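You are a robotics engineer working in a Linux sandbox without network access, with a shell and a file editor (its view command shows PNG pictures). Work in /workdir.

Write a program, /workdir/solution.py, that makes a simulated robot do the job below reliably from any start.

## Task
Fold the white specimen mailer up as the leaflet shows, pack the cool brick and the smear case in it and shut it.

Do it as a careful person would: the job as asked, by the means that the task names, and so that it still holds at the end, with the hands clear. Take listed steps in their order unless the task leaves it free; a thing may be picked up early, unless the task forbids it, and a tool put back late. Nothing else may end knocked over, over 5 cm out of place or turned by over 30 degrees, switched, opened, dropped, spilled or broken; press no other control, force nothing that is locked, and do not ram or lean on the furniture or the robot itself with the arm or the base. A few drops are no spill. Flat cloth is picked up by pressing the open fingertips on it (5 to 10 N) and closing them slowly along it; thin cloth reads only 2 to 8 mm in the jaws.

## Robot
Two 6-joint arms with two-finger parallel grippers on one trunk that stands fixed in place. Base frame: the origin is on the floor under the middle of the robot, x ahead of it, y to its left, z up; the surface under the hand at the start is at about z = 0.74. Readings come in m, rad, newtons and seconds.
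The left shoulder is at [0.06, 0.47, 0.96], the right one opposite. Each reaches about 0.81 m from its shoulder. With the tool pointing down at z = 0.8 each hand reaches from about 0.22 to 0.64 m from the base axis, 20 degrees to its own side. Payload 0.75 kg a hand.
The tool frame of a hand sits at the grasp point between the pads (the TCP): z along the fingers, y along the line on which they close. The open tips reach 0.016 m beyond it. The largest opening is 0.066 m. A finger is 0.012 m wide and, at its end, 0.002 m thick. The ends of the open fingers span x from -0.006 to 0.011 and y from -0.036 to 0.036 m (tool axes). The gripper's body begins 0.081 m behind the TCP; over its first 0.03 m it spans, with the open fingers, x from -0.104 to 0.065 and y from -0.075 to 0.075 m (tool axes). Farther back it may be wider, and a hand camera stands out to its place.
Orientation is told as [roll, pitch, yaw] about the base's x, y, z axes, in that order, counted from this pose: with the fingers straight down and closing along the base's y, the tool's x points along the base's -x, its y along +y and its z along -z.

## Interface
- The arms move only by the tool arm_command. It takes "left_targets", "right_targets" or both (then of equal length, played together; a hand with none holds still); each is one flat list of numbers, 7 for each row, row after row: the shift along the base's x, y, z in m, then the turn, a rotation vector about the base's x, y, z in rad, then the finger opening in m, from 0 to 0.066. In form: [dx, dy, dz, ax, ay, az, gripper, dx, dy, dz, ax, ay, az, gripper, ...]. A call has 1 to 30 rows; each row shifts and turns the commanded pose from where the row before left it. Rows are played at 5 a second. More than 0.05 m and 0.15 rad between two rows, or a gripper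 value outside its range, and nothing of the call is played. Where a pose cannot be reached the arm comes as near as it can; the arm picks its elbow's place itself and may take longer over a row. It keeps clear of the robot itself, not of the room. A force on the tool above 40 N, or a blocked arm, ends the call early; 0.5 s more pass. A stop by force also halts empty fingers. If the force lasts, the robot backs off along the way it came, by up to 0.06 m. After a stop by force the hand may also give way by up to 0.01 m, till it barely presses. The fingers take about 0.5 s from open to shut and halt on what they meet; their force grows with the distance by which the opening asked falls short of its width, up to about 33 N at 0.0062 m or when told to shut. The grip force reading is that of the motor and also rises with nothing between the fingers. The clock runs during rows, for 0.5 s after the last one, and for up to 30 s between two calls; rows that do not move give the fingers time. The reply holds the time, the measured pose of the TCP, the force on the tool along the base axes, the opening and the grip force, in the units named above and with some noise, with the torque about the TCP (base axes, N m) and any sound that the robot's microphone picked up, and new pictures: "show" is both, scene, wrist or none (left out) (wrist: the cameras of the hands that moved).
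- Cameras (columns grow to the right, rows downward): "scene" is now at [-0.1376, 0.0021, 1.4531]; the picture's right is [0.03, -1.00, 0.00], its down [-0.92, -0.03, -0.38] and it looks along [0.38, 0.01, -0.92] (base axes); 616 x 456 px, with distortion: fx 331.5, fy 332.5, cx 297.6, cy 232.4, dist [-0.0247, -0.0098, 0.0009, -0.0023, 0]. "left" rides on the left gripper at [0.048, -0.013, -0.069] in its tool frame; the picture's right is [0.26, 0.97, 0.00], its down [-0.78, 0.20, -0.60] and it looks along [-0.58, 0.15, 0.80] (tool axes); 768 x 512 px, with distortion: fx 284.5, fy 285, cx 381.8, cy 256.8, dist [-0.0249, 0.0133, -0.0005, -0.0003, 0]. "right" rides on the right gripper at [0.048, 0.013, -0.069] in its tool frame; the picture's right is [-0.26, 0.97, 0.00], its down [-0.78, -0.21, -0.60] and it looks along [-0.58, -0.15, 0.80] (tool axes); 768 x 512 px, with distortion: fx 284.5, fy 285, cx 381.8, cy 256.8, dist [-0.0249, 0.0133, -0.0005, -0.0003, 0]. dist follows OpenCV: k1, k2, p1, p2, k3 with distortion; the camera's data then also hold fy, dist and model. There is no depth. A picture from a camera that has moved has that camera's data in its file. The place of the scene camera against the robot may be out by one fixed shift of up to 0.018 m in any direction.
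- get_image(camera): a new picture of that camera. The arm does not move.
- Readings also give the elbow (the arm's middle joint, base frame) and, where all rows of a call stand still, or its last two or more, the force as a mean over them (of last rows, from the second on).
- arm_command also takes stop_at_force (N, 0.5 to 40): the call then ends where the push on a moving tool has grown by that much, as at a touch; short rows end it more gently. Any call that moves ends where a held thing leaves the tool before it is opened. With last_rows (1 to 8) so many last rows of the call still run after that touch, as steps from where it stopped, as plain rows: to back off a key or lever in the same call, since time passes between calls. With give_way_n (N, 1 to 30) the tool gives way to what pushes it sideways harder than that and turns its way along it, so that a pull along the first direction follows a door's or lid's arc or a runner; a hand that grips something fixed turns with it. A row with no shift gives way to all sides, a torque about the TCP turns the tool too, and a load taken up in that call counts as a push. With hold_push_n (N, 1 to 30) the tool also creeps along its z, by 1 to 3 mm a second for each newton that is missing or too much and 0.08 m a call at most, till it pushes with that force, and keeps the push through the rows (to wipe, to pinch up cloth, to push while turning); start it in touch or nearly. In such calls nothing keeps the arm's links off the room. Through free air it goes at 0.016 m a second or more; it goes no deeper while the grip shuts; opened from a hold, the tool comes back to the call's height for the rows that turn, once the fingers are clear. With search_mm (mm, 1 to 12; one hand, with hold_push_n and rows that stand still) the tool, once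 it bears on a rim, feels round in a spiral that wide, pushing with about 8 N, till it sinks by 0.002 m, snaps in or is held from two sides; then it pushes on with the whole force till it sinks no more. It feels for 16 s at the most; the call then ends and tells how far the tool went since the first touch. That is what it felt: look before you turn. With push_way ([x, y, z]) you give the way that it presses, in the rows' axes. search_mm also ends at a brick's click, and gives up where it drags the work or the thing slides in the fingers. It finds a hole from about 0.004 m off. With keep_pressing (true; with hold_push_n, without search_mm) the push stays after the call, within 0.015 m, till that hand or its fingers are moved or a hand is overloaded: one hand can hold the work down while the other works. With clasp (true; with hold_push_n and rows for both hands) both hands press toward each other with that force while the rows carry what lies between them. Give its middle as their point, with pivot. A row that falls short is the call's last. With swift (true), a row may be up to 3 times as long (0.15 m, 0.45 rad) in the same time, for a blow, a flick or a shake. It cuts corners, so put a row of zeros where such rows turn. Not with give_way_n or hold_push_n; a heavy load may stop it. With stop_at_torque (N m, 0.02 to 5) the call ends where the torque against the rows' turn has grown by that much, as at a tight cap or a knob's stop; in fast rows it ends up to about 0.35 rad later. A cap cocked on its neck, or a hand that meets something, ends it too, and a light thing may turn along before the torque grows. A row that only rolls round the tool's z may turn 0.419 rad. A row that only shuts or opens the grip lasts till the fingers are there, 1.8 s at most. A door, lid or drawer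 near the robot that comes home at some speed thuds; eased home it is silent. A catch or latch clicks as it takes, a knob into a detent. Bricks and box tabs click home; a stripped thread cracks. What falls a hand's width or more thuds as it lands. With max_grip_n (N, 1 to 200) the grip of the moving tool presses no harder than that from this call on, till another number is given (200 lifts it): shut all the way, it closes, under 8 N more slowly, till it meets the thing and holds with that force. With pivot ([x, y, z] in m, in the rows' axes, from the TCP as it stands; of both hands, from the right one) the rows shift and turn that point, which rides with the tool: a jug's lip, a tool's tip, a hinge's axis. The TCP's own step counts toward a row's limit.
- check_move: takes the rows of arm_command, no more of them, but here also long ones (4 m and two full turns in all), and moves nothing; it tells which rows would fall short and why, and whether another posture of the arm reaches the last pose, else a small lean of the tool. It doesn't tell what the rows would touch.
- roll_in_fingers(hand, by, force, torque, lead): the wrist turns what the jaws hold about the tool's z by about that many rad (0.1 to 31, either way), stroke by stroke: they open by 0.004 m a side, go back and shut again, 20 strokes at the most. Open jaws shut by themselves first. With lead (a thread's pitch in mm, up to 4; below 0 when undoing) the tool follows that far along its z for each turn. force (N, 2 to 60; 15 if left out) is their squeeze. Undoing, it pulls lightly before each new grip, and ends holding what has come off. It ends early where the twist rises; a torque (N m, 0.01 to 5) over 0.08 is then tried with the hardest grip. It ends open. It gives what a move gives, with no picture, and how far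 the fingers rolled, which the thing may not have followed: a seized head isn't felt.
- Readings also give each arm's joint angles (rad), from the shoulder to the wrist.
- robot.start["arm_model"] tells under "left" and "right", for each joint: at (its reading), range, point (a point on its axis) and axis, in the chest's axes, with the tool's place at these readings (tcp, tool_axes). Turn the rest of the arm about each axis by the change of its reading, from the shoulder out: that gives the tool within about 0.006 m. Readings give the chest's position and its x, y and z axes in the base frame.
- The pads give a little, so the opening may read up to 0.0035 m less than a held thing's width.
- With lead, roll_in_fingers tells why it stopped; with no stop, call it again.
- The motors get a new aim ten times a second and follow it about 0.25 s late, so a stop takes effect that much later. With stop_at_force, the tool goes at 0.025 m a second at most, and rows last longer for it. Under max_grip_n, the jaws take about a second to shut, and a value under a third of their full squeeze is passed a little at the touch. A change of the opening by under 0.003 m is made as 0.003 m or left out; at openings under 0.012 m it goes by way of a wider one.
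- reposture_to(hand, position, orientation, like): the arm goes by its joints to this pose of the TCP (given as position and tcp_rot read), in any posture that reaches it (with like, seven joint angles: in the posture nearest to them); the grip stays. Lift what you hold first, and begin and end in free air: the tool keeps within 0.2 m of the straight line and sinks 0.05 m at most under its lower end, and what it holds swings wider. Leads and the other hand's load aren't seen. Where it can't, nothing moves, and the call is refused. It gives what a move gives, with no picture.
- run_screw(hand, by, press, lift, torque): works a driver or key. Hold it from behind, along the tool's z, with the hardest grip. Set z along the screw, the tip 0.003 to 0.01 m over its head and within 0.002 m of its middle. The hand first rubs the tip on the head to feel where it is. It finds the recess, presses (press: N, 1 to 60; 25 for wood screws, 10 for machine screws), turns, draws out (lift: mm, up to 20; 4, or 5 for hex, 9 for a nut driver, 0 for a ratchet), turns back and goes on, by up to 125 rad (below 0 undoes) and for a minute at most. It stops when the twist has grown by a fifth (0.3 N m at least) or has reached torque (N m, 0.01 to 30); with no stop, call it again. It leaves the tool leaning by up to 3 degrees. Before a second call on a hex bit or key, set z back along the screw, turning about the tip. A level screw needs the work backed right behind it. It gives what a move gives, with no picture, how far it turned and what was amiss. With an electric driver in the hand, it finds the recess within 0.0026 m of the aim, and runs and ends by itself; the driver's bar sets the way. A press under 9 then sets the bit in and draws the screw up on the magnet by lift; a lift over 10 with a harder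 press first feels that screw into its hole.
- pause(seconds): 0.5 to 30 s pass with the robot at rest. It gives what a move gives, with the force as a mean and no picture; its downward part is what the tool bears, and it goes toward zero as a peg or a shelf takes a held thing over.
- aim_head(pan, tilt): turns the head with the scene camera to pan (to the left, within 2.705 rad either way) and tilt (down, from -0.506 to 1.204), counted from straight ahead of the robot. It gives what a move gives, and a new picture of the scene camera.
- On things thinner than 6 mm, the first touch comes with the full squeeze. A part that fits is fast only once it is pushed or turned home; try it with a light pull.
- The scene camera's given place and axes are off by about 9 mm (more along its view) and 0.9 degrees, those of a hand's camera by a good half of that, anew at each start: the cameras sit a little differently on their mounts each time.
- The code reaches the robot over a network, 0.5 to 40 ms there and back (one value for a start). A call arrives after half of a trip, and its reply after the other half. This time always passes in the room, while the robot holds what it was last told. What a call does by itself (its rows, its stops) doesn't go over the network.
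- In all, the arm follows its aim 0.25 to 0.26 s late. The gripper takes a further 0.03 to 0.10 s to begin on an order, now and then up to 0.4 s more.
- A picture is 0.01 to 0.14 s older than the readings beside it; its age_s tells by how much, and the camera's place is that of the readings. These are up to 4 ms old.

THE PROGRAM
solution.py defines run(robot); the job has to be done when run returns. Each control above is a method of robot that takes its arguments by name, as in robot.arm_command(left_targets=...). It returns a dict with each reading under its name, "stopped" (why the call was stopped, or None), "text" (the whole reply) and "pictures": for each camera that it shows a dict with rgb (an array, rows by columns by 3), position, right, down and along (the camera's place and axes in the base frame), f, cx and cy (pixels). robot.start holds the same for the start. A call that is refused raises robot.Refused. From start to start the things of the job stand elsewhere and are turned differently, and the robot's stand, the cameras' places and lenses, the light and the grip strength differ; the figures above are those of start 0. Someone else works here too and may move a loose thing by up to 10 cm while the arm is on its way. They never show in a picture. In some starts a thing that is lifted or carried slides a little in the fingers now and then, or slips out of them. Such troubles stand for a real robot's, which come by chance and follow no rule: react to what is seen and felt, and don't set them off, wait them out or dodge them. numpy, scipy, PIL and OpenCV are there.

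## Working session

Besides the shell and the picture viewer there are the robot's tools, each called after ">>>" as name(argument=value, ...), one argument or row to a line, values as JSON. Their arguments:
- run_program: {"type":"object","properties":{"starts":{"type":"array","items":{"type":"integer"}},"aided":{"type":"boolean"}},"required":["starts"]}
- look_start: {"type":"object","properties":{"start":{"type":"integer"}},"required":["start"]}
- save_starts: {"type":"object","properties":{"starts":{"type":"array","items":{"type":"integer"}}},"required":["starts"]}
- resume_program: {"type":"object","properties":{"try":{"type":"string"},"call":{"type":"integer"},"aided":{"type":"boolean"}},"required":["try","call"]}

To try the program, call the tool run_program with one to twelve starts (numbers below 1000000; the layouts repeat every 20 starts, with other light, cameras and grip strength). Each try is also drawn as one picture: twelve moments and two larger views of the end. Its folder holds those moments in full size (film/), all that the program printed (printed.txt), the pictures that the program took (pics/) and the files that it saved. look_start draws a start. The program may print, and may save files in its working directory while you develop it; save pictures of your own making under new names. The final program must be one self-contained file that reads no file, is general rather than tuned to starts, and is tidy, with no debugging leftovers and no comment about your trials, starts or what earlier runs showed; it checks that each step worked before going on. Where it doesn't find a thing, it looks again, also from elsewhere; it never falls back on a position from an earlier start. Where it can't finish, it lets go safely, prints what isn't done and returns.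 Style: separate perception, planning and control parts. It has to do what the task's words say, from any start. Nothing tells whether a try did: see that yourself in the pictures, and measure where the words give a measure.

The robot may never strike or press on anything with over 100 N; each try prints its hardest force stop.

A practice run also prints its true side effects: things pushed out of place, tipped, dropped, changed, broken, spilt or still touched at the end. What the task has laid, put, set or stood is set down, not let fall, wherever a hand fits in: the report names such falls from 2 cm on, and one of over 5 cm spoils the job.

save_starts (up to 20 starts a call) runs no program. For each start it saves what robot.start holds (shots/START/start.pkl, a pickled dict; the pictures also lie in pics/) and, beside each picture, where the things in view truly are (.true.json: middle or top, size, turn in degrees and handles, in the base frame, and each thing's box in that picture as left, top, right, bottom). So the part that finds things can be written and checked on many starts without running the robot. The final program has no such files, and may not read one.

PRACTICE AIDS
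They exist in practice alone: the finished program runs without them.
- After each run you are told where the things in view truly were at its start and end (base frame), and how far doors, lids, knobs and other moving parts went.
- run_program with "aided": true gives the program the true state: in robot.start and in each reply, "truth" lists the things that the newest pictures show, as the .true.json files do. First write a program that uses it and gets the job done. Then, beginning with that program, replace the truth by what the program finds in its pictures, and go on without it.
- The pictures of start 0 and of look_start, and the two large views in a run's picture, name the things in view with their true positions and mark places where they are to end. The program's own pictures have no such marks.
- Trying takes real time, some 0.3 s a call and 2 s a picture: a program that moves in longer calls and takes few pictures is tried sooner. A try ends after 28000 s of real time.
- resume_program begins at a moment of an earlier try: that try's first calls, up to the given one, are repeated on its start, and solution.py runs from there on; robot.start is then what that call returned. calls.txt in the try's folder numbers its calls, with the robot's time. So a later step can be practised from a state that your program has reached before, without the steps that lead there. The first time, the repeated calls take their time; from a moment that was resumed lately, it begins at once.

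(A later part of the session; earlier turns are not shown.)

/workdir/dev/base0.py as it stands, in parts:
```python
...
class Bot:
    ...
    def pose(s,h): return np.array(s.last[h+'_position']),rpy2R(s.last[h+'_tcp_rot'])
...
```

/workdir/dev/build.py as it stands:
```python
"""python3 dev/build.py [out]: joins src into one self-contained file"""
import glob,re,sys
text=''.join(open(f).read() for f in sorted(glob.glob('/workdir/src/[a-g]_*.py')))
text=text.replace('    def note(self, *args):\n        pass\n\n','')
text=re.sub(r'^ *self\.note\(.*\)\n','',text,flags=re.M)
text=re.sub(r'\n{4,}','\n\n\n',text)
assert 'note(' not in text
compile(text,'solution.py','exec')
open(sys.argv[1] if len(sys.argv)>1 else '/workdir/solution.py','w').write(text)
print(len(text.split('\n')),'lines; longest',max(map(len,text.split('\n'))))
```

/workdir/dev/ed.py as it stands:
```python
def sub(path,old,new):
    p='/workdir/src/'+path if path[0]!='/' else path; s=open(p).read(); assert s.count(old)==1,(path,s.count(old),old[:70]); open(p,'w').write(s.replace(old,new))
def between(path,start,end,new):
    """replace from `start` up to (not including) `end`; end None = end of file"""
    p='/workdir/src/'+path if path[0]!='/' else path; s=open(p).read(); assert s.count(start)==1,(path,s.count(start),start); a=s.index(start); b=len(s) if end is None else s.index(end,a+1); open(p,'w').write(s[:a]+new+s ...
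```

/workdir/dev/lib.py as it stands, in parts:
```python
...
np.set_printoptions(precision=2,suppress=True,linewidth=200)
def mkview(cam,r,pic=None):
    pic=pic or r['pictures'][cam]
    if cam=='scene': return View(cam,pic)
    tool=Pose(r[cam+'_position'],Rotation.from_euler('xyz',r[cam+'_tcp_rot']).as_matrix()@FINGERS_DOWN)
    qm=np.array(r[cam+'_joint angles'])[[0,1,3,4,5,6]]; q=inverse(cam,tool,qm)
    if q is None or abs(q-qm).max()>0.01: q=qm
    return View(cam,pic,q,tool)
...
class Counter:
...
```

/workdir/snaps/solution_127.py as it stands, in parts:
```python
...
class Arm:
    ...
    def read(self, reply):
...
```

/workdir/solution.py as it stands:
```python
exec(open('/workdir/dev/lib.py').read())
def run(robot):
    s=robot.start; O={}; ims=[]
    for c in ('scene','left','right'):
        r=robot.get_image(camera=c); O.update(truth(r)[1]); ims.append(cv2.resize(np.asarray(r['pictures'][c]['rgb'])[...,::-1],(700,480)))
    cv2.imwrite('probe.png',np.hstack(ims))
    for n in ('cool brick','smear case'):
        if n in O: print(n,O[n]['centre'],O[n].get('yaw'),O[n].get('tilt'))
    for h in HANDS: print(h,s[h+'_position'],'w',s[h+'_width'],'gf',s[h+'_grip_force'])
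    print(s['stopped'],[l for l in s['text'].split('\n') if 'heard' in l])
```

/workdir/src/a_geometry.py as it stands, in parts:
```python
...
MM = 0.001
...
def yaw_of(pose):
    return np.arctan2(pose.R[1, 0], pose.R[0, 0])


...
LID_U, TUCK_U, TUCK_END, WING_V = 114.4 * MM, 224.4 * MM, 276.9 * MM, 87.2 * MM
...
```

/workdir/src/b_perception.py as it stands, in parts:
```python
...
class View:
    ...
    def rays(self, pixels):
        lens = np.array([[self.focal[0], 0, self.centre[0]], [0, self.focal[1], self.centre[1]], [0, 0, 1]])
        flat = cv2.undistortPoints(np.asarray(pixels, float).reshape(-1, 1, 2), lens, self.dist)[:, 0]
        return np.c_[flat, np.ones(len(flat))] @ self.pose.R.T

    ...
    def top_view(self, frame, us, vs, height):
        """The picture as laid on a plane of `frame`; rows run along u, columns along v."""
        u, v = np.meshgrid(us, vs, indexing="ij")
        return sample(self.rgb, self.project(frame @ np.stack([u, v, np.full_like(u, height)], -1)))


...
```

>>> resume_program(
  try="127_start503",
  call=65,
  aided=true,
)

```text
start 503: the program ran to its end; ended at 100 s after 3 calls; force stops 0; side effects: post brick is still touched; picture: runs/128_start503/film.png
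truly, at the start (base frame, m): white specimen mailer middle [0.325, -0.107, 0.741], turned -94.0 degrees; cool brick middle [0.267, 0.185, 0.748], turned -101.0 degrees; white specimen mailer inside top [0.329, -0.108, 0.743], turned -94.0 degrees; smear case middle [0.312, -0.568, 0.748], turned 140.0 degrees; white specimen mailer left outer wall middle [0.333, 0.02, 0.741], turned to -0.0 degrees (shut 90.0, open 0.0); white specimen mailer left wall top middle [0.335, 0.052, 0.741], turned to 0.0 degrees (shut 90.0, open 0.0); white specimen mailer left back ear middle [0.416, 0.007, 0.741], turned to 0.0 degrees (shut 90.0, open 0.0); white specimen mailer left inner wall middle [0.337, 0.084, 0.741], turned to 0.0 degrees (shut 90.0, open 0.0); white specimen mailer left front ear middle [0.248, 0.017, 0.741], turned to -0.0 degrees (shut 90.0, open 0.0); white specimen mailer back wall middle [0.411, -0.113, 0.741], turned to -0.0 degrees (shut 90.0, open 0.0); white specimen mailer left lid wing middle [0.502, -0.01, 0.741], turned to 0.0 degrees (shut 90.0, open 0.0); white specimen mailer front wall middle [0.24, -0.102, 0.741], turned to 0.0 degrees (shut 90.0, open 0.0); white specimen mailer lid middle [0.494, -0.118, 0.741], turned to -0.0 degrees (shut 90.0, open 0.0); white specimen mailer right inner wall middle [0.313, -0.299, 0.741], turned to 0.0 degrees (shut 90.0, open 0.0); white specimen mailer right back ear middle [0.402, -0.232, 0.741], turned to 0.0 degrees (shut 90.0, open 0.0); white specimen mailer right outer wall middle [0.317, -0.235, 0.741], turned to -0.0 degrees (shut 90.0, open 0.0)
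truly, at the end (base frame, m): white specimen mailer middle [0.325, -0.107, 0.741], turned -94.0 degrees; cool brick middle [0.298, 0.237, 0.783], turned -101.0 degrees; white specimen mailer inside top [0.329, -0.108, 0.743], turned -94.0 degrees; smear case middle [0.312, -0.568, 0.748], turned 140.0 degrees; white specimen mailer left inner wall middle [0.337, 0.084, 0.741], turned to 0.0 degrees (shut 90.0, open 0.0); white specimen mailer left wall top middle [0.335, 0.052, 0.741], turned to 0.0 degrees (shut 90.0, open 0.0); white specimen mailer left outer wall middle [0.333, 0.02, 0.741], turned to -0.0 degrees (shut 90.0, open 0.0); white specimen mailer left front ear middle [0.248, 0.017, 0.741], turned to -0.0 degrees (shut 90.0, open 0.0); white specimen mailer left back ear middle [0.416, 0.007, 0.741], turned to 0.0 degrees (shut 90.0, open 0.0); white specimen mailer right inner wall middle [0.313, -0.299, 0.741], turned to 0.0 degrees (shut 90.0, open 0.0); white specimen mailer right wall top middle [0.315, -0.267, 0.741], turned to 0.0 degrees (shut 90.0, open 0.0); white specimen mailer right outer wall middle [0.317, -0.235, 0.741], turned to -0.0 degrees (shut 90.0, open 0.0); white specimen mailer right front ear middle [0.234, -0.222, 0.741], turned to -0.0 degrees (shut 90.0, open 0.0); white specimen mailer right back ear middle [0.402, -0.232, 0.741], turned to 0.0 degrees (shut 90.0, open 0.0); white specimen mailer left lid wing middle [0.502, -0.01, 0.741], turned to 0.0 degrees (shut 90.0, open 0.0); white specimen mailer front wall middle [0.24, -0.102, 0.741], turned to 0.0 degrees (shut 90.0, open 0.0)
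truly, parts that move: white specimen mailer left outer wall turns from 90 (shut) to 0 (open) degrees: -0 at the start, -0 to -0 on the way, -0 at the end; white specimen mailer left wall top turns from 90 (shut) to 0 (open) degrees: 0 at the start, 0 to 0 on the way, 0 at the end; white specimen mailer left back ear turns from 90 (shut) to 0 (open) degrees: 0 at the start, 0 to 0 on the way, 0 at the end; white specimen mailer left inner wall turns from 90 (shut) to 0 (open) degrees: 0 at the start, 0 to 0 on the way, 0 at the end; white specimen mailer left front ear turns from 90 (shut) to 0 (open) degrees: -0 at the start, -0 to -0 on the way, -0 at the end; white specimen mailer back wall turns from 90 (shut) to 0 (open) degrees: -0 at the start, -0 to -0 on the way, -0 at the end; white specimen mailer left lid wing turns from 90 (shut) to 0 (open) degrees: 0 at the start, 0 to 0 on the way, 0 at the end; white specimen mailer front wall turns from 90 (shut) to 0 (open) degrees: 0 at the start, 0 to 0 on the way, 0 at the end
cool brick [0.298, 0.237, 0.783] -101.0 0
smear case [0.312, -0.568, 0.748] 140.0 0
left [0.3027, 0.2412, 0.8002] w 0.0515 gf 12.3
right [0.3004, -0.4016, 1.0009] w 0.066 gf 0.0
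None []
```

>>> resume_program(
  try="127_start503",
  call=66,
  aided=true,
)

```text
start 503: the program ran to its end; ended at 103 s after 3 calls; force stops 0; side effects: cool brick was let fall 3 cm into its place; picture: runs/129_start503/film.png
truly, at the start (base frame, m): white specimen mailer middle [0.325, -0.107, 0.741], turned -94.0 degrees; cool brick middle [0.267, 0.185, 0.748], turned -101.0 degrees; white specimen mailer inside top [0.329, -0.108, 0.743], turned -94.0 degrees; smear case middle [0.312, -0.568, 0.748], turned 140.0 degrees; white specimen mailer left outer wall middle [0.333, 0.02, 0.741], turned to -0.0 degrees (shut 90.0, open 0.0); white specimen mailer left wall top middle [0.335, 0.052, 0.741], turned to 0.0 degrees (shut 90.0, open 0.0); white specimen mailer left back ear middle [0.416, 0.007, 0.741], turned to 0.0 degrees (shut 90.0, open 0.0); white specimen mailer left inner wall middle [0.337, 0.084, 0.741], turned to 0.0 degrees (shut 90.0, open 0.0); white specimen mailer left front ear middle [0.248, 0.017, 0.741], turned to -0.0 degrees (shut 90.0, open 0.0); white specimen mailer back wall middle [0.411, -0.113, 0.741], turned to -0.0 degrees (shut 90.0, open 0.0); white specimen mailer left lid wing middle [0.502, -0.01, 0.741], turned to 0.0 degrees (shut 90.0, open 0.0); white specimen mailer front wall middle [0.24, -0.102, 0.741], turned to 0.0 degrees (shut 90.0, open 0.0); white specimen mailer lid middle [0.494, -0.118, 0.741], turned to -0.0 degrees (shut 90.0, open 0.0); white specimen mailer right inner wall middle [0.313, -0.299, 0.741], turned to 0.0 degrees (shut 90.0, open 0.0); white specimen mailer right back ear middle [0.402, -0.232, 0.741], turned to 0.0 degrees (shut 90.0, open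 0.0); white specimen mailer right outer wall middle [0.317, -0.235, 0.741], turned to -0.0 degrees (shut 90.0, open 0.0)
truly, at the end (base frame, m): white specimen mailer middle [0.325, -0.107, 0.741], turned -94.0 degrees; cool brick middle [0.327, 0.279, 0.748], turned -96.0 degrees; white specimen mailer inside top [0.329, -0.108, 0.743], turned -94.0 degrees; smear case middle [0.312, -0.568, 0.748], turned 140.0 degrees; white specimen mailer left inner wall middle [0.337, 0.084, 0.741], turned to 0.0 degrees (shut 90.0, open 0.0); white specimen mailer left wall top middle [0.335, 0.052, 0.741], turned to 0.0 degrees (shut 90.0, open 0.0); white specimen mailer right inner wall middle [0.313, -0.299, 0.741], turned to 0.0 degrees (shut 90.0, open 0.0); white specimen mailer right wall top middle [0.315, -0.267, 0.741], turned to 0.0 degrees (shut 90.0, open 0.0); white specimen mailer right outer wall middle [0.317, -0.235, 0.741], turned to -0.0 degrees (shut 90.0, open 0.0); white specimen mailer left outer wall middle [0.333, 0.02, 0.741], turned to -0.0 degrees (shut 90.0, open 0.0); white specimen mailer right front ear middle [0.234, -0.222, 0.741], turned to -0.0 degrees (shut 90.0, open 0.0); white specimen mailer left front ear middle [0.248, 0.017, 0.741], turned to -0.0 degrees (shut 90.0, open 0.0); white specimen mailer right back ear middle [0.402, -0.232, 0.741], turned to 0.0 degrees (shut 90.0, open 0.0); white specimen mailer left back ear middle [0.416, 0.007, 0.741], turned to 0.0 degrees (shut 90.0, open 0.0); white specimen mailer right lid wing middle [0.489, -0.226, 0.741], turned to 0.0 degrees (shut 90.0, open 0.0); white specimen mailer left lid wing middle [0.502, -0.01, 0.741], turned to 0.0 degrees (shut 90.0, open 0.0)
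truly, parts that move: white specimen mailer left outer wall turns from 90 (shut) to 0 (open) degrees: -0 at the start, -0 to -0 on the way, -0 at the end; white specimen mailer left wall top turns from 90 (shut) to 0 (open) degrees: 0 at the start, 0 to 0 on the way, 0 at the end; white specimen mailer left back ear turns from 90 (shut) to 0 (open) degrees: 0 at the start, 0 to 0 on the way, 0 at the end; white specimen mailer left inner wall turns from 90 (shut) to 0 (open) degrees: 0 at the start, 0 to 0 on the way, 0 at the end; white specimen mailer left front ear turns from 90 (shut) to 0 (open) degrees: -0 at the start, -0 to -0 on the way, -0 at the end; white specimen mailer back wall turns from 90 (shut) to 0 (open) degrees: -0 at the start, -0 to -0 on the way, -0 at the end; white specimen mailer left lid wing turns from 90 (shut) to 0 (open) degrees: 0 at the start, 0 to 0 on the way, 0 at the end; white specimen mailer front wall turns from 90 (shut) to 0 (open) degrees: 0 at the start, 0 to 0 on the way, 0 at the end
cool brick [0.327, 0.279, 0.748] -96.0 0
smear case [0.312, -0.568, 0.748] 140.0 0
left [0.3494, 0.3239, 0.7979] w 0.0158 gf 0.1
right [0.3, -0.4019, 1.0009] w 0.066 gf 0.0
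stopped in row 7 (left hand): the held thing left the tool; the commanded pose is now the measured one []
```

>>> resume_program(
  try="127_start506",
  call=59,
  aided=true,
)

```text
start 506: the program ran to its end; ended at 88 s after 3 calls; force stops 0; side effects: post slides is still touched; picture: runs/130_start506/film.png
truly, at the start (base frame, m): white specimen mailer middle [0.35, 0.063, 0.741], turned -106.0 degrees; cool brick middle [0.367, 0.44, 0.748], turned -18.0 degrees; white specimen mailer inside top [0.354, 0.062, 0.743], turned -106.0 degrees; smear case middle [0.342, -0.222, 0.748], turned 19.0 degrees; white specimen mailer right outer wall middle [0.315, -0.06, 0.741], turned to -0.0 degrees (shut 90.0, open 0.0); white specimen mailer right wall top middle [0.307, -0.091, 0.741], turned to 0.0 degrees (shut 90.0, open 0.0); white specimen mailer right back ear middle [0.398, -0.075, 0.741], turned to 0.0 degrees (shut 90.0, open 0.0); white specimen mailer right inner wall middle [0.298, -0.121, 0.741], turned to 0.0 degrees (shut 90.0, open 0.0); white specimen mailer right front ear middle [0.237, -0.029, 0.741], turned to -0.0 degrees (shut 90.0, open 0.0); white specimen mailer right lid wing middle [0.485, -0.088, 0.741], turned to 0.0 degrees (shut 90.0, open 0.0); white specimen mailer back wall middle [0.433, 0.04, 0.741], turned to -0.0 degrees (shut 90.0, open 0.0); white specimen mailer front wall middle [0.268, 0.086, 0.741], turned to 0.0 degrees (shut 90.0, open 0.0); white specimen mailer left front ear middle [0.302, 0.201, 0.741], turned to -0.0 degrees (shut 90.0, open 0.0); white specimen mailer left wall top middle [0.394, 0.217, 0.741], turned to 0.0 degrees (shut 90.0, open 0.0); white specimen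 mailer left inner wall middle [0.403, 0.247, 0.741], turned to 0.0 degrees (shut 90.0, open 0.0); white specimen mailer lid middle [0.513, 0.017, 0.741], turned to -0.0 degrees (shut 90.0, open 0.0)
truly, at the end (base frame, m): white specimen mailer middle [0.35, 0.063, 0.741], turned -106.0 degrees; cool brick middle [0.367, 0.44, 0.748], turned -18.0 degrees; white specimen mailer inside top [0.354, 0.062, 0.743], turned -106.0 degrees; smear case middle [0.34, -0.222, 0.784], turned 19.0 degrees; white specimen mailer right inner wall middle [0.298, -0.121, 0.741], turned to 0.0 degrees (shut 90.0, open 0.0); white specimen mailer right wall top middle [0.307, -0.091, 0.741], turned to 0.0 degrees (shut 90.0, open 0.0); white specimen mailer right back ear middle [0.398, -0.075, 0.741], turned to 0.0 degrees (shut 90.0, open 0.0); white specimen mailer right outer wall middle [0.315, -0.06, 0.741], turned to -0.0 degrees (shut 90.0, open 0.0); white specimen mailer right lid wing middle [0.485, -0.088, 0.741], turned to 0.0 degrees (shut 90.0, open 0.0); white specimen mailer right front ear middle [0.237, -0.029, 0.741], turned to -0.0 degrees (shut 90.0, open 0.0); white specimen mailer back wall middle [0.433, 0.04, 0.741], turned to -0.0 degrees (shut 90.0, open 0.0); white specimen mailer lid middle [0.513, 0.017, 0.741], turned to -0.0 degrees (shut 90.0, open 0.0); white specimen mailer left inner wall middle [0.403, 0.247, 0.741], turned to 0.0 degrees (shut 90.0, open 0.0); white specimen mailer front wall middle [0.268, 0.086, 0.741], turned to 0.0 degrees (shut 90.0, open 0.0); white specimen mailer left front ear middle [0.302, 0.201, 0.741], turned to -0.0 degrees (shut 90.0, open 0.0); white specimen mailer left wall top middle [0.394, 0.217, 0.741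], turned to 0.0 degrees (shut 90.0, open 0.0)
truly, parts that move: white specimen mailer right outer wall turns from 90 (shut) to 0 (open) degrees: -0 at the start, -0 to -0 on the way, -0 at the end; white specimen mailer right wall top turns from 90 (shut) to 0 (open) degrees: 0 at the start, 0 to 0 on the way, 0 at the end; white specimen mailer right back ear turns from 90 (shut) to 0 (open) degrees: 0 at the start, 0 to 0 on the way, 0 at the end; white specimen mailer right inner wall turns from 90 (shut) to 0 (open) degrees: 0 at the start, 0 to 0 on the way, 0 at the end; white specimen mailer right front ear turns from 90 (shut) to 0 (open) degrees: -0 at the start, -0 to -0 on the way, -0 at the end; white specimen mailer right lid wing turns from 90 (shut) to 0 (open) degrees: 0 at the start, 0 to 0 on the way, 0 at the end; white specimen mailer back wall turns from 90 (shut) to 0 (open) degrees: -0 at the start, -0 to -0 on the way, -0 at the end; white specimen mailer front wall turns from 90 (shut) to 0 (open) degrees: 0 at the start, 0 to 0 on the way, 0 at the end
cool brick [0.367, 0.44, 0.748] -18.0 0
smear case [0.34, -0.222, 0.784] 19.0 0
left [0.3008, 0.4002, 0.9996] w 0.0659 gf 0.0
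right [0.3405, -0.2143, 0.7977] w 0.0394 gf 12.0
None []
```

```bash
cd /workdir && python3 dev/build.py && cmp solution.py snaps/solution_127.py && echo same && python3 - <<'E'
import ast,re,collections
s=open('/workdir/solution.py').read(); t=ast.parse(s)
words=collections.Counter(re.findall(r'[A-Za-z_]\w*',s))
names=[n.name for n in ast.walk(t) if isinstance(n,(ast.FunctionDef,ast.ClassDef))]
names+=[x.id for n in t.body if isinstance(n,ast.Assign) for g in n.targets for x in ast.walk(g) if isinstance(x,ast.Name)]
names+=[a.asname or a.name for n in t.body if isinstance(n,(ast.Import,ast.ImportFrom)) for a in n.names]
print('unused',[n for n in names if words[n]<2 and not n.startswith('__')])
st={n.attr for n in ast.walk(t) if isinstance(n,ast.Attribute) and isinstance(n.ctx,ast.Store)}; ld={n.attr for n in ast.walk(t) if isinstance(n,ast.Attribute) and isinstance(n.ctx,ast.Load)}
print('attrs never read',st-ld)
for f in ast.walk(t):
    if isinstance(f,ast.FunctionDef):
        S={x.id for x in ast.walk(f) if isinstance(x,ast.Name) and isinstance(x.ctx,ast.Store)}|{a.arg for a in f.args.args}; L={x.id for x in ast.walk(f) if isinstance(x,ast.Name) and isinstance(x.ctx,ast.Load)}
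        u=S-L-{'_','self'}
        if u: print(f.name,u)
E
grep -niE "trial|debug|todo|truth|earlier run|start [0-9]|practice" solution.py; grep -n "#" solution.py | grep -v "# ====\|# ----" | sed 's/.*# /# /' | head -50
```

```text
2462 lines; longest 130
same
unused ['yaw_of', 'on_level', 'TUCK_END']
attrs never read set()
# Geometry: frames, the arms, the hands and the mailer
# the robot's own deck, with a margin
# the hands stay on this side of the leaflet
# where it lies, if that is known
# the hand that carries it
# that hand's pose in the item's frame
# Perception
# the wall's narrow top is not seen by itself: it is taken to bend this much for each degree of the inner wall
# Control
# rad for each N m of weight
# rad, against the joint's motion
# N m for each rad
# share of the strain that the joints really move
# Planning
# rad: an arm that stays so far from its limits moves freely
# Basic skills
# as last seen, and as the moves since should have left it
# its creases when it was last measured
# the share of its edges that were then found
# its pose when the scene camera last saw it alone
# where in the mailer the next item is to lie
# The folds
# on the side wall that was last rolled in
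# Where the fingertip touches an ear, and rows of: the ear's angle, the hand's lean toward u and outward, its yaw.
# The job
```

```bash
cd /workdir && grep -n "def yaw_of" -B2 -A4 src/*.py; grep -n "def on_level" -B2 -A8 src/*.py; grep -n "TUCK_END" src/*.py dev/*.py; grep -n "rays(" src/*.py
```

```text
src/a_geometry.py-114-
src/a_geometry.py-115-
src/a_geometry.py:116:def yaw_of(pose):
src/a_geometry.py-117-    return np.arctan2(pose.R[1, 0], pose.R[0, 0])
src/a_geometry.py-118-
src/a_geometry.py-119-
src/a_geometry.py-120-# ---- the arms ----
src/b_perception.py-68-        return np.c_[flat, np.ones(len(flat))] @ self.pose.R.T
src/b_perception.py-69-
src/b_perception.py:70:    def on_level(self, pixels, z):
src/b_perception.py-71-        rays = self.rays(pixels)
src/b_perception.py-72-        return self.pose.p + rays * ((z - self.pose.p[2]) / rays[:, 2])[:, None]
src/b_perception.py-73-
src/b_perception.py-74-    def top_view(self, frame, us, vs, height):
src/b_perception.py-75-        """The picture as laid on a plane of `frame`; rows run along u, columns along v."""
src/b_perception.py-76-        u, v = np.meshgrid(us, vs, indexing="ij")
src/b_perception.py-77-        return sample(self.rgb, self.project(frame @ np.stack([u, v, np.full_like(u, height)], -1)))
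src/b_perception.py-78-
src/a_geometry.py:252:LID_U, TUCK_U, TUCK_END, WING_V = 114.4 * MM, 224.4 * MM, 276.9 * MM, 87.2 * MM
src/b_perception.py:65:    def rays(self, pixels):
src/b_perception.py:71:        rays = self.rays(pixels)
```

```bash
cd /workdir && sed -n 40,80p src/b_perception.py && python3 - <<'E'
exec(open('dev/ed.py').read())
sub('a_geometry.py','''def yaw_of(pose):
    return np.arctan2(pose.R[1, 0], pose.R[0, 0])


''','')
sub('a_geometry.py','LID_U, TUCK_U, TUCK_END, WING_V = 114.4 * MM, 224.4 * MM, 276.9 * MM, 87.2 * MM','LID_U, TUCK_U, WING_V = 114.4 * MM, 224.4 * MM, 87.2 * MM')
between('b_perception.py','    def rays(self, pixels):','    def top_view(','')
sub('/workdir/dev/lib.py','def mkview(','def yaw_of(pose): return np.arctan2(pose.R[1, 0], pose.R[0, 0])\ndef mkview(')
E
python3 dev/build.py; diff solution.py snaps/solution_127.py; grep -n "\.rays" solution.py; python3 - <<'E'
import ast,re,collections,builtins
s=open('/workdir/solution.py').read(); t=ast.parse(s)
ld={n.attr for n in ast.walk(t) if isinstance(n,ast.Attribute) and isinstance(n.ctx,ast.Load)}; nm={n.id for n in ast.walk(t) if isinstance(n,ast.Name) and isinstance(n.ctx,ast.Load)}
print('methods unused',[f.name for c in t.body if isinstance(c,ast.ClassDef) for f in c.body if isinstance(f,ast.FunctionDef) and f.name not in ld and not f.name.startswith('__')])
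print('functions unused',[f.name for f in t.body if isinstance(f,(ast.FunctionDef,ast.ClassDef)) and f.name not in nm])
st={n.attr for n in ast.walk(t) if isinstance(n,ast.Attribute) and isinstance(n.ctx,ast.Store)}; print(st-ld)
E
cp solution.py snaps/solution_131.py; cp -r src snaps/s086
```

```text
        """Which points are in the picture, and behind neither the robot's deck nor a hand."""
        pixels, local = self.project(points), self.pose.inverse() @ points
        seen = ((pixels > 8) & (pixels < np.array(self.raw.shape[1::-1]) - 8)).all(1)
        seen &= np.linalg.norm(local[:, :2], axis=1) < 1.7 * local[:, 2]
        rays = points - self.pose.p
        if self.camera == "scene":
            seen &= self.pose.p[2] + rays[:, 2] * (PLATFORM_FRONT - 0.01 - self.pose.p[0]) / rays[:, 0] > PLATFORM_TOP - 0.01
        for hand, (tool, opening) in self.hands.items():
            eye, local = tool.inverse() @ self.expected.p, tool.inverse() @ points
            for solid in hand_solids(hand, round(opening / MM)):
                seen &= ~solid.hides(eye, local)
        return seen

    def project(self, points, pose=None):
        pose = pose or self.pose
        local = (points - pose.p) @ pose.R
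        depth = np.maximum(local[..., 2], 1e-3)
        x, y = local[..., 0] / depth, local[..., 1] / depth
        k1, k2, p1, p2, k3 = self.dist
        r2 = np.minimum(x * x + y * y, 3.0)
        radial = 1 + r2 * (k1 + r2 * (k2 + r2 * k3))
        bent = np.stack([x * radial + 2 * p1 * x * y + p2 * (r2 + 2 * x * x),
                         y * radial + p1 * (r2 + 2 * y * y) + 2 * p2 * x * y], -1)
        return bent * self.focal + self.centre

    def rays(self, pixels):
        lens = np.array([[self.focal[0], 0, self.centre[0]], [0, self.focal[1], self.centre[1]], [0, 0, 1]])
        flat = cv2.undistortPoints(np.asarray(pixels, float).reshape(-1, 1, 2), lens, self.dist)[:, 0]
        return np.c_[flat, np.ones(len(flat))] @ self.pose.R.T

    def on_level(self, pixels, z):
        rays = self.rays(pixels)
        return self.pose.p + rays * ((z - self.pose.p[2]) / rays[:, 2])[:, None]

    def top_view(self, frame, us, vs, height):
        """The picture as laid on a plane of `frame`; rows run along u, columns along v."""
        u, v = np.meshgrid(us, vs, indexing="ij")
        return sample(self.rgb, self.project(frame @ np.stack([u, v, np.full_like(u, height)], -1)))


def sample(image, pixels):
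2449 lines; longest 130
115a116,119
> def yaw_of(pose):
>     return np.arctan2(pose.R[1, 0], pose.R[0, 0])
> 
> 
248c252
< LID_U, TUCK_U, WING_V = 114.4 * MM, 224.4 * MM, 87.2 * MM
---
> LID_U, TUCK_U, TUCK_END, WING_V = 114.4 * MM, 224.4 * MM, 276.9 * MM, 87.2 * MM
431a436,444
> 
>     def rays(self, pixels):
>         lens = np.array([[self.focal[0], 0, self.centre[0]], [0, self.focal[1], self.centre[1]], [0, 0, 1]])
>         flat = cv2.undistortPoints(np.asarray(pixels, float).reshape(-1, 1, 2), lens, self.dist)[:, 0]
>         return np.c_[flat, np.ones(len(flat))] @ self.pose.R.T
> 
>     def on_level(self, pixels, z):
>         rays = self.rays(pixels)
>         return self.pose.p + rays * ((z - self.pose.p[2]) / rays[:, 2])[:, None]
methods unused []
functions unused ['run']
set()
```

>>> run_program(
  starts=[510,511,512,513,514,515,516,517,518,519],
)

```text
start 510: the program ran to its end; ended at 1496 s after 639 calls; force stops 0; side effects: none; picture: runs/131_start510/film.png
truly, at the start (base frame, m): white specimen mailer middle [0.331, -0.074, 0.741], turned -68.0 degrees; cool brick middle [0.456, 0.178, 0.748], turned -4.0 degrees; white specimen mailer inside top [0.334, -0.073, 0.743], turned -68.0 degrees; smear case middle [0.233, -0.435, 0.748], turned -73.0 degrees; white specimen mailer right inner wall middle [0.402, -0.252, 0.741], turned to 0.0 degrees (shut 90.0, open 0.0); white specimen mailer left back ear middle [0.364, 0.068, 0.741], turned to 0.0 degrees (shut 90.0, open 0.0); white specimen mailer right wall top middle [0.391, -0.222, 0.741], turned to 0.0 degrees (shut 90.0, open 0.0); white specimen mailer left outer wall middle [0.283, 0.044, 0.741], turned to -0.0 degrees (shut 90.0, open 0.0); white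 specimen mailer left wall top middle [0.271, 0.074, 0.741], turned to 0.0 degrees (shut 90.0, open 0.0); white specimen mailer right outer wall middle [0.378, -0.192, 0.741], turned to -0.0 degrees (shut 90.0, open 0.0); white specimen mailer left inner wall middle [0.259, 0.104, 0.741], turned to 0.0 degrees (shut 90.0, open 0.0); white specimen mailer left lid wing middle [0.448, 0.09, 0.741], turned to 0.0 degrees (shut 90.0, open 0.0); white specimen mailer right front ear middle [0.298, -0.217, 0.741], turned to -0.0 degrees (shut 90.0, open 0.0); white specimen mailer back wall middle [0.41, -0.042, 0.741], turned to -0.0 degrees (shut 90.0, open 0.0); white specimen mailer right back ear middle [0.454, -0.154, 0.741], turned to 0.0 degrees (shut 90.0, open 0.0); white specimen mailer left front ear middle [0.208, 0.005, 0.741], turned to -0.0 degrees (shut 90.0, open 0.0)
truly, at the end (base frame, m): white specimen mailer middle [0.396, -0.005, 0.741], turned -90.0 degrees; white specimen mailer right wall top middle [0.396, -0.1, 0.799], turned to 91.0 degrees (shut 90.0, open 0.0); white specimen mailer left wall top middle [0.396, 0.09, 0.799], turned to 92.8 degrees (shut 90.0, open 0.0); white specimen mailer right outer wall middle [0.396, -0.104, 0.771], turned to 89.5 degrees (shut 90.0, open 0.0); white specimen mailer left front ear middle [0.364, 0.09, 0.77], turned to 89.5 degrees (shut 90.0, open 0.0); white specimen mailer left outer wall middle [0.396, 0.093, 0.771], turned to 89.5 degrees (shut 90.0, open 0.0); white specimen mailer right inner wall middle [0.396, -0.096, 0.771], turned to 88.3 degrees (shut 90.0, open 0.0); white specimen mailer right lid wing middle [0.397, -0.091, 0.776], turned to 92.5 degrees (shut 90.0, open 0.0); white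 specimen mailer left inner wall middle [0.396, 0.086, 0.771], turned to 86.5 degrees (shut 90.0, open 0.0); white specimen mailer left lid wing middle [0.396, 0.081, 0.776], turned to 91.9 degrees (shut 90.0, open 0.0)
truly, parts that move: white specimen mailer right inner wall turns from 90 (shut) to 0 (open) degrees: 0 at the start, 0 to 112.4 on the way, 88.3 at the end; white specimen mailer left back ear turns from 90 (shut) to 0 (open) degrees: 0 at the start, -52.4 to 153.3 on the way, 89.5 at the end; white specimen mailer right wall top turns from 90 (shut) to 0 (open) degrees: 0 at the start, 0 to 97.8 on the way, 91 at the end; white specimen mailer left outer wall turns from 90 (shut) to 0 (open) degrees: -0 at the start, -2.5 to 90.5 on the way, 89.5 at the end; white specimen mailer left wall top turns from 90 (shut) to 0 (open) degrees: 0 at the start, -0.3 to 100.4 on the way, 92.8 at the end; white specimen mailer right outer wall turns from 90 (shut) to 0 (open) degrees: -0 at the start, -0 to 90.4 on the way, 89.5 at the end; white specimen mailer left inner wall turns from 90 (shut) to 0 (open) degrees: 0 at the start, 0 to 99.4 on the way, 86.5 at the end; white specimen mailer left lid wing turns from 90 (shut) to 0 (open) degrees: 0 at the start, 0 to 155.9 on the way, 91.9 at the end
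The mailer is folded, packed and shut.

start 511: the program ran to its end; ended at 1485 s after 616 calls; force stops 0; side effects: none; picture: runs/131_start511/film.png
truly, at the start (base frame, m): white specimen mailer middle [0.356, -0.022, 0.741], turned -120.0 degrees; cool brick middle [0.508, 0.377, 0.748], turned -9.0 degrees; white specimen mailer inside top [0.36, -0.024, 0.743], turned -120.0 degrees; smear case middle [0.465, -0.331, 0.748], turned -63.0 degrees; white specimen mailer right back ear middle [0.369, -0.168, 0.741], turned to 0.0 degrees (shut 90.0, open 0.0); white specimen mailer right lid wing middle [0.449, -0.201, 0.741], turned to 0.0 degrees (shut 90.0, open 0.0); white specimen mailer right outer wall middle [0.292, -0.132, 0.741], turned to -0.0 degrees (shut 90.0, open 0.0); white specimen mailer right wall top middle [0.276, -0.16, 0.741], turned to 0.0 degrees (shut 90.0, open 0.0); white specimen mailer right inner wall middle [0.26, -0.188, 0.741], turned to 0.0 degrees (shut 90.0, open 0.0); white specimen mailer back wall middle [0.43, -0.065, 0.741], turned to -0.0 degrees (shut 90.0, open 0.0); white specimen mailer lid middle [0.503, -0.107, 0.741], turned to -0.0 degrees (shut 90.0, open 0.0); white specimen mailer right front ear middle [0.223, -0.084, 0.741], turned to -0.0 degrees (shut 90.0, open 0.0); white specimen mailer tuck flap middle [0.572, -0.148, 0.741], turned to -0.0 degrees (shut 90.0, open 0.0); white specimen mailer left front ear middle [0.344, 0.124, 0.741], turned to -0.0 degrees (shut 90.0, open 0.0); white specimen mailer front wall middle [0.282, 0.021, 0.741], turned to 0.0 degrees (shut 90.0, open 0.0); white specimen mailer left outer wall middle [0.42, 0.088, 0.741], turned to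 -0.0 degrees (shut 90.0, open 0.0)
truly, at the end (base frame, m): white specimen mailer middle [0.39, 0.0, 0.741], turned -91.0 degrees; white specimen mailer right wall top middle [0.388, -0.095, 0.799], turned to 91.1 degrees (shut 90.0, open 0.0); white specimen mailer left wall top middle [0.391, 0.096, 0.799], turned to 92.5 degrees (shut 90.0, open 0.0); white specimen mailer right outer wall middle [0.388, -0.098, 0.771], turned to 89.5 degrees (shut 90.0, open 0.0); white specimen mailer left front ear middle [0.359, 0.096, 0.77], turned to 89.5 degrees (shut 90.0, open 0.0); white specimen mailer left outer wall middle [0.391, 0.099, 0.771], turned to 89.5 degrees (shut 90.0, open 0.0); white specimen mailer right inner wall middle [0.388, -0.091, 0.771], turned to 88.2 degrees (shut 90.0, open 0.0); white specimen mailer right lid wing middle [0.388, -0.086, 0.776], turned to 92.6 degrees (shut 90.0, open 0.0); white specimen mailer left inner wall middle [0.391, 0.092, 0.771], turned to 86.8 degrees (shut 90.0, open 0.0); white specimen mailer left lid wing middle [0.391, 0.086, 0.776], turned to 92.6 degrees (shut 90.0, open 0.0)
truly, parts that move: white specimen mailer right back ear turns from 90 (shut) to 0 (open) degrees: 0 at the start, -49.3 to 152 on the way, 89.5 at the end; white specimen mailer right lid wing turns from 90 (shut) to 0 (open) degrees: 0 at the start, -5.9 to 159.9 on the way, 92.6 at the end; white specimen mailer right outer wall turns from 90 (shut) to 0 (open) degrees: -0 at the start, -0 to 90.5 on the way, 89.5 at the end; white specimen mailer right wall top turns from 90 (shut) to 0 (open) degrees: 0 at the start, 0 to 98.7 on the way, 91.1 at the end; white specimen mailer right inner wall turns from 90 (shut) to 0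 (open) degrees: 0 at the start, -0.1 to 107.2 on the way, 88.2 at the end; white specimen mailer back wall turns from 90 (shut) to 0 (open) degrees: -0 at the start, -0 to 91.3 on the way, 91.3 at the end; white specimen mailer lid turns from 90 (shut) to 0 (open) degrees: -0 at the start, -53 to 91.1 on the way, 91.1 at the end; white specimen mailer right front ear turns from 90 (shut) to 0 (open) degrees: -0 at the start, -28.4 to 153.6 on the way, 89.6 at the end
The mailer is folded, packed and shut.

start 512: the program ran to its end; ended at 1466 s after 613 calls; force stops 0; side effects: none; picture: runs/131_start512/film.png
truly, at the start (base frame, m): white specimen mailer middle [0.336, 0.004, 0.741], turned -88.0 degrees; cool brick middle [0.305, 0.377, 0.748], turned -115.0 degrees; white specimen mailer inside top [0.34, 0.004, 0.743], turned -88.0 degrees; smear case middle [0.434, -0.285, 0.748], turned 118.0 degrees; white specimen mailer left outer wall middle [0.331, 0.131, 0.741], turned to -0.0 degrees (shut 90.0, open 0.0); white specimen mailer left wall top middle [0.329, 0.164, 0.741], turned to 0.0 degrees (shut 90.0, open 0.0); white specimen mailer left inner wall middle [0.328, 0.195, 0.741], turned to 0.0 degrees (shut 90.0, open 0.0); white specimen mailer left front ear middle [0.247, 0.12, 0.741], turned to -0.0 degrees (shut 90.0, open 0.0); white specimen mailer left back ear middle [0.415, 0.127, 0.741], turned to 0.0 degrees (shut 90.0, open 0.0); white specimen mailer right outer wall middle [0.341, -0.123, 0.741], turned to -0.0 degrees (shut 90.0, open 0.0); white specimen mailer right wall top middle [0.342, -0.156, 0.741], turned to 0.0 degrees (shut 90.0, open 0.0); white specimen mailer right inner wall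 middle [0.344, -0.188, 0.741], turned to 0.0 degrees (shut 90.0, open 0.0); white specimen mailer right front ear middle [0.257, -0.119, 0.741], turned to -0.0 degrees (shut 90.0, open 0.0); white specimen mailer right back ear middle [0.425, -0.112, 0.741], turned to 0.0 degrees (shut 90.0, open 0.0); white specimen mailer front wall middle [0.251, 0.0, 0.741], turned to 0.0 degrees (shut 90.0, open 0.0); white specimen mailer back wall middle [0.421, 0.007, 0.741], turned to -0.0 degrees (shut 90.0, open 0.0)
truly, at the end (base frame, m): white specimen mailer middle [0.389, 0.002, 0.741], turned -90.0 degrees; white specimen mailer left wall top middle [0.39, 0.097, 0.799], turned to 91.8 degrees (shut 90.0, open 0.0); white specimen mailer right wall top middle [0.389, -0.094, 0.799], turned to 91.5 degrees (shut 90.0, open 0.0); white specimen mailer left front ear middle [0.358, 0.097, 0.769], turned to 89.5 degrees (shut 90.0, open 0.0); white specimen mailer left outer wall middle [0.39, 0.1, 0.771], turned to 89.5 degrees (shut 90.0, open 0.0); white specimen mailer right outer wall middle [0.389, -0.097, 0.771], turned to 89.5 degrees (shut 90.0, open 0.0); white specimen mailer left inner wall middle [0.39, 0.093, 0.771], turned to 87.5 degrees (shut 90.0, open 0.0); white specimen mailer left lid wing middle [0.39, 0.088, 0.776], turned to 92.6 degrees (shut 90.0, open 0.0); white specimen mailer right inner wall middle [0.389, -0.09, 0.771], turned to 87.8 degrees (shut 90.0, open 0.0); white specimen mailer right lid wing middle [0.389, -0.085, 0.776], turned to 92.3 degrees (shut 90.0, open 0.0)
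truly, parts that move: white specimen mailer left outer wall turns from 90 (shut) to 0 (open) degrees: -0 at the start, -3.4 to 90.5 on the way, 89.5 at the end; white specimen mailer left wall top turns from 90 (shut) to 0 (open) degrees: 0 at the start, -0.4 to 99.5 on the way, 91.8 at the end; white specimen mailer left inner wall turns from 90 (shut) to 0 (open) degrees: 0 at the start, 0 to 109.1 on the way, 87.5 at the end; white specimen mailer left front ear turns from 90 (shut) to 0 (open) degrees: -0 at the start, -26.3 to 149.5 on the way, 89.5 at the end; white specimen mailer left back ear turns from 90 (shut) to 0 (open) degrees: 0 at the start, -71.9 to 153.9 on the way, 89.5 at the end; white specimen mailer right outer wall turns from 90 (shut) to 0 (open) degrees: -0 at the start, -0 to 90.5 on the way, 89.5 at the end; white specimen mailer right wall top turns from 90 (shut) to 0 (open) degrees: 0 at the start, 0 to 100.3 on the way, 91.5 at the end; white specimen mailer right inner wall turns from 90 (shut) to 0 (open) degrees: 0 at the start, -0.1 to 110 on the way, 87.8 at the end
The mailer is folded, packed and shut.

start 513: the program ran to its end; ended at 2975 s after 1095 calls; force stops 0; side effects: none; picture: runs/131_start513/film.png
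truly, at the start (base frame, m): white specimen mailer middle [0.358, 0.034, 0.741], turned -66.0 degrees; cool brick middle [0.367, 0.351, 0.748], turned 105.0 degrees; white specimen mailer inside top [0.361, 0.036, 0.743], turned -66.0 degrees; smear case middle [0.52, -0.235, 0.748], turned 52.0 degrees; white specimen mailer right front ear middle [0.329, -0.11, 0.741], turned to -0.0 degrees (shut 90.0, open 0.0); white specimen mailer right outer wall middle [0.409, -0.083, 0.741], turned to -0.0 degrees (shut 90.0, open 0.0); white specimen mailer right wall top middle [0.422, -0.112, 0.741], turned to 0.0 degrees (shut 90.0, open 0.0); white specimen mailer front wall middle [0.28, 0.0, 0.741], turned to 0.0 degrees (shut 90.0, open 0.0); white specimen mailer right inner wall middle [0.435, -0.141, 0.741], turned to 0.0 degrees (shut 90.0, open 0.0); white specimen mailer right back ear middle [0.483, -0.042, 0.741], turned to 0.0 degrees (shut 90.0, open 0.0); white specimen mailer left outer wall middle [0.306, 0.151, 0.741], turned to -0.0 degrees (shut 90.0, open 0.0); white specimen mailer left wall top middle [0.293, 0.18, 0.741], turned to 0.0 degrees (shut 90.0, open 0.0); white specimen mailer back wall middle [0.436, 0.069, 0.741], turned to -0.0 degrees (shut 90.0, open 0.0); white specimen mailer left back ear middle [0.386, 0.178, 0.741], turned to 0.0 degrees (shut 90.0, open 0.0); white specimen mailer left inner wall middle [0.28, 0.209, 0.741], turned to 0.0 degrees (shut 90.0, open 0.0); white specimen mailer left front ear middle [0.232, 0.11, 0.741], turned to -0.0 degrees (shut 90.0, open 0.0)
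truly, at the end (base frame, m): white specimen mailer middle [0.413, 0.003, 0.741], turned -94.0 degrees; cool brick middle [0.362, 0.437, 0.748], turned 89.0 degrees; white specimen mailer inside top [0.417, 0.003, 0.743], turned -94.0 degrees; smear case middle [0.36, -0.44, 0.748], turned 90.0 degrees; white specimen mailer left inner wall middle [0.428, 0.194, 0.742], turned to -0.0 degrees (shut 90.0, open 0.0); white specimen mailer right wall top middle [0.403, -0.13, 0.791], turned to 34.1 degrees (shut 90.0, open 0.0); white specimen mailer left wall top middle [0.425, 0.163, 0.742], turned to 0.1 degrees (shut 90.0, open 0.0); white specimen mailer right inner wall middle [0.405, -0.103, 0.8], turned to 82.3 degrees (shut 90.0, open 0.0); white specimen mailer right lid wing middle [0.503, -0.112, 0.842], turned to 1.0 degrees (shut 90.0, open 0.0); white specimen mailer right outer wall middle [0.404, -0.113, 0.765], turned to 52.1 degrees (shut 90.0, open 0.0); white specimen mailer left front ear middle [0.387, 0.101, 0.771], turned to 88.3 degrees (shut 90.0, open 0.0); white specimen mailer left outer wall middle [0.423, 0.131, 0.742], turned to 0.3 degrees (shut 90.0, open 0.0); white specimen mailer right front ear middle [0.373, -0.089, 0.771], turned to 89.4 degrees (shut 90.0, open 0.0); white specimen mailer left lid wing middle [0.52, 0.104, 0.842], turned to -0.1 degrees (shut 90.0, open 0.0); white specimen mailer right back ear middle [0.441, -0.095, 0.772], turned to 86.5 degrees (shut 90.0, open 0.0); white specimen mailer left back ear middle [0.455, 0.095, 0.772], turned to 90.7 degrees (shut 90.0, open 0.0)
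truly, parts that move: white specimen mailer right front ear turns from 90 (shut) to 0 (open) degrees: -0 at the start, -26.3 to 151.8 on the way, 89.4 at the end; white specimen mailer right outer wall turns from 90 (shut) to 0 (open) degrees: -0 at the start, -0 to 90.5 on the way, 52.1 at the end; white specimen mailer right wall top turns from 90 (shut) to 0 (open) degrees: 0 at the start, 0 to 61.4 on the way, 34.1 at the end; white specimen mailer front wall turns from 90 (shut) to 0 (open) degrees: 0 at the start, 0 to 148 on the way, 86.3 at the end; white specimen mailer right inner wall turns from 90 (shut) to 0 (open) degrees: 0 at the start, 0 to 137.1 on the way, 82.3 at the end; white specimen mailer right back ear turns from 90 (shut) to 0 (open) degrees: 0 at the start, -53.3 to 149.9 on the way, 86.5 at the end; white specimen mailer left outer wall turns from 90 (shut) to 0 (open) degrees: -0 at the start, -4.7 to 2.3 on the way, 0.3 at the end; white specimen mailer left wall top turns from 90 (shut) to 0 (open) degrees: 0 at the start, -0.3 to 1.4 on the way, 0.1 at the end
Not done: could not make the right wall, nor what comes after it.

start 514: the program ran to its end; ended at 757 s after 282 calls; force stops 0; side effects: none; picture: runs/131_start514/film.png
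truly, at the start (base frame, m): white specimen mailer middle [0.302, 0.115, 0.741], turned -104.0 degrees; cool brick middle [0.361, 0.418, 0.748], turned -9.0 degrees; white specimen mailer inside top [0.306, 0.114, 0.743], turned -104.0 degrees; smear case middle [0.296, -0.358, 0.748], turned -58.0 degrees; white specimen mailer right back ear middle [0.356, -0.021, 0.741], turned to 0.0 degrees (shut 90.0, open 0.0); white specimen mailer right outer wall middle [0.272, -0.009, 0.741], turned to -0.0 degrees (shut 90.0, open 0.0); white specimen mailer right wall top middle [0.264, -0.04, 0.741], turned to 0.0 degrees (shut 90.0, open 0.0); white specimen mailer right lid wing middle [0.442, -0.03, 0.741], turned to 0.0 degrees (shut 90.0, open 0.0); white specimen mailer right inner wall middle [0.257, -0.071, 0.741], turned to 0.0 degrees (shut 90.0, open 0.0); white specimen mailer back wall middle [0.385, 0.095, 0.741], turned to -0.0 degrees (shut 90.0, open 0.0); white specimen mailer lid middle [0.467, 0.076, 0.741], turned to -0.0 degrees (shut 90.0, open 0.0); white specimen mailer front wall middle [0.219, 0.135, 0.741], turned to 0.0 degrees (shut 90.0, open 0.0); white specimen mailer tuck flap middle [0.545, 0.057, 0.741], turned to -0.0 degrees (shut 90.0, open 0.0); white specimen mailer left inner wall middle [0.347, 0.302, 0.741], turned to 0.0 degrees (shut 90.0, open 0.0); white specimen mailer left wall top middle [0.339, 0.271, 0.741], turned to 0.0 degrees (shut 90.0, open 0.0); white specimen mailer left back ear middle [0.412, 0.212, 0.741], turned to 0.0 degrees (shut 90.0, open 0.0)
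truly, at the end (base frame, m): white specimen mailer middle [0.406, 0.001, 0.742], turned -90.0 degrees; cool brick middle [0.361, 0.418, 0.748], turned -9.0 degrees; white specimen mailer inside top [0.41, 0.001, 0.743], turned -90.0 degrees; smear case middle [0.296, -0.358, 0.748], turned -58.0 degrees; white specimen mailer left inner wall middle [0.407, 0.193, 0.742], turned to 0.3 degrees (shut 90.0, open 0.0); white specimen mailer right inner wall middle [0.406, -0.191, 0.742], turned to -0.0 degrees (shut 90.0, open 0.0); white specimen mailer left wall top middle [0.406, 0.161, 0.742], turned to -0.2 degrees (shut 90.0, open 0.0); white specimen mailer right front ear middle [0.336, -0.118, 0.766], turned to -11.7 degrees (shut 90.0, open 0.0); white specimen mailer right wall top middle [0.406, -0.159, 0.742], turned to 0.2 degrees (shut 90.0, open 0.0); white specimen mailer left front ear middle [0.365, 0.096, 0.776], turned to 90.2 degrees (shut 90.0, open 0.0); white specimen mailer left outer wall middle [0.406, 0.129, 0.742], turned to 0.0 degrees (shut 90.0, open 0.0); white specimen mailer left lid wing middle [0.509, 0.109, 0.841], turned to -0.0 degrees (shut 90.0, open 0.0); white specimen mailer right outer wall middle [0.406, -0.126, 0.741], turned to -0.0 degrees (shut 90.0, open 0.0); white specimen mailer right lid wing middle [0.509, -0.107, 0.841], turned to -1.3 degrees (shut 90.0, open 0.0); white specimen mailer left back ear middle [0.443, 0.095, 0.773], turned to 91.7 degrees (shut 90.0, open 0.0); white specimen mailer right back ear middle [0.478, -0.116, 0.767], turned to -27.1 degrees (shut 90.0, open 0.0)
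truly, parts that move: white specimen mailer right back ear turns from 90 (shut) to 0 (open) degrees: 0 at the start, -57.3 to 0 on the way, -27.1 at the end; white specimen mailer right outer wall turns from 90 (shut) to 0 (open) degrees: -0 at the start, -0 to 2.3 on the way, -0 at the end; white specimen mailer right wall top turns from 90 (shut) to 0 (open) degrees: 0 at the start, 0 to 0.2 on the way, 0.2 at the end; white specimen mailer right lid wing turns from 90 (shut) to 0 (open) degrees: 0 at the start, -4.7 to 10.5 on the way, -1.3 at the end; white specimen mailer right inner wall turns from 90 (shut) to 0 (open) degrees: 0 at the start, 0 to 0 on the way, -0 at the end; white specimen mailer back wall turns from 90 (shut) to 0 (open) degrees: -0 at the start, -0 to 86.6 on the way, 79.9 at the end; white specimen mailer lid turns from 90 (shut) to 0 (open) degrees: -0 at the start, -55.1 to 12.3 on the way, -30.1 at the end; white specimen mailer front wall turns from 90 (shut) to 0 (open) degrees: 0 at the start, 0 to 148.1 on the way, 71.9 at the end
Not done: could not fold the left ears in, nor what comes after it.

start 515: the program ran to its end; ended at 1797 s after 758 calls; force stops 0; side effects: none; picture: runs/131_start515/film.png
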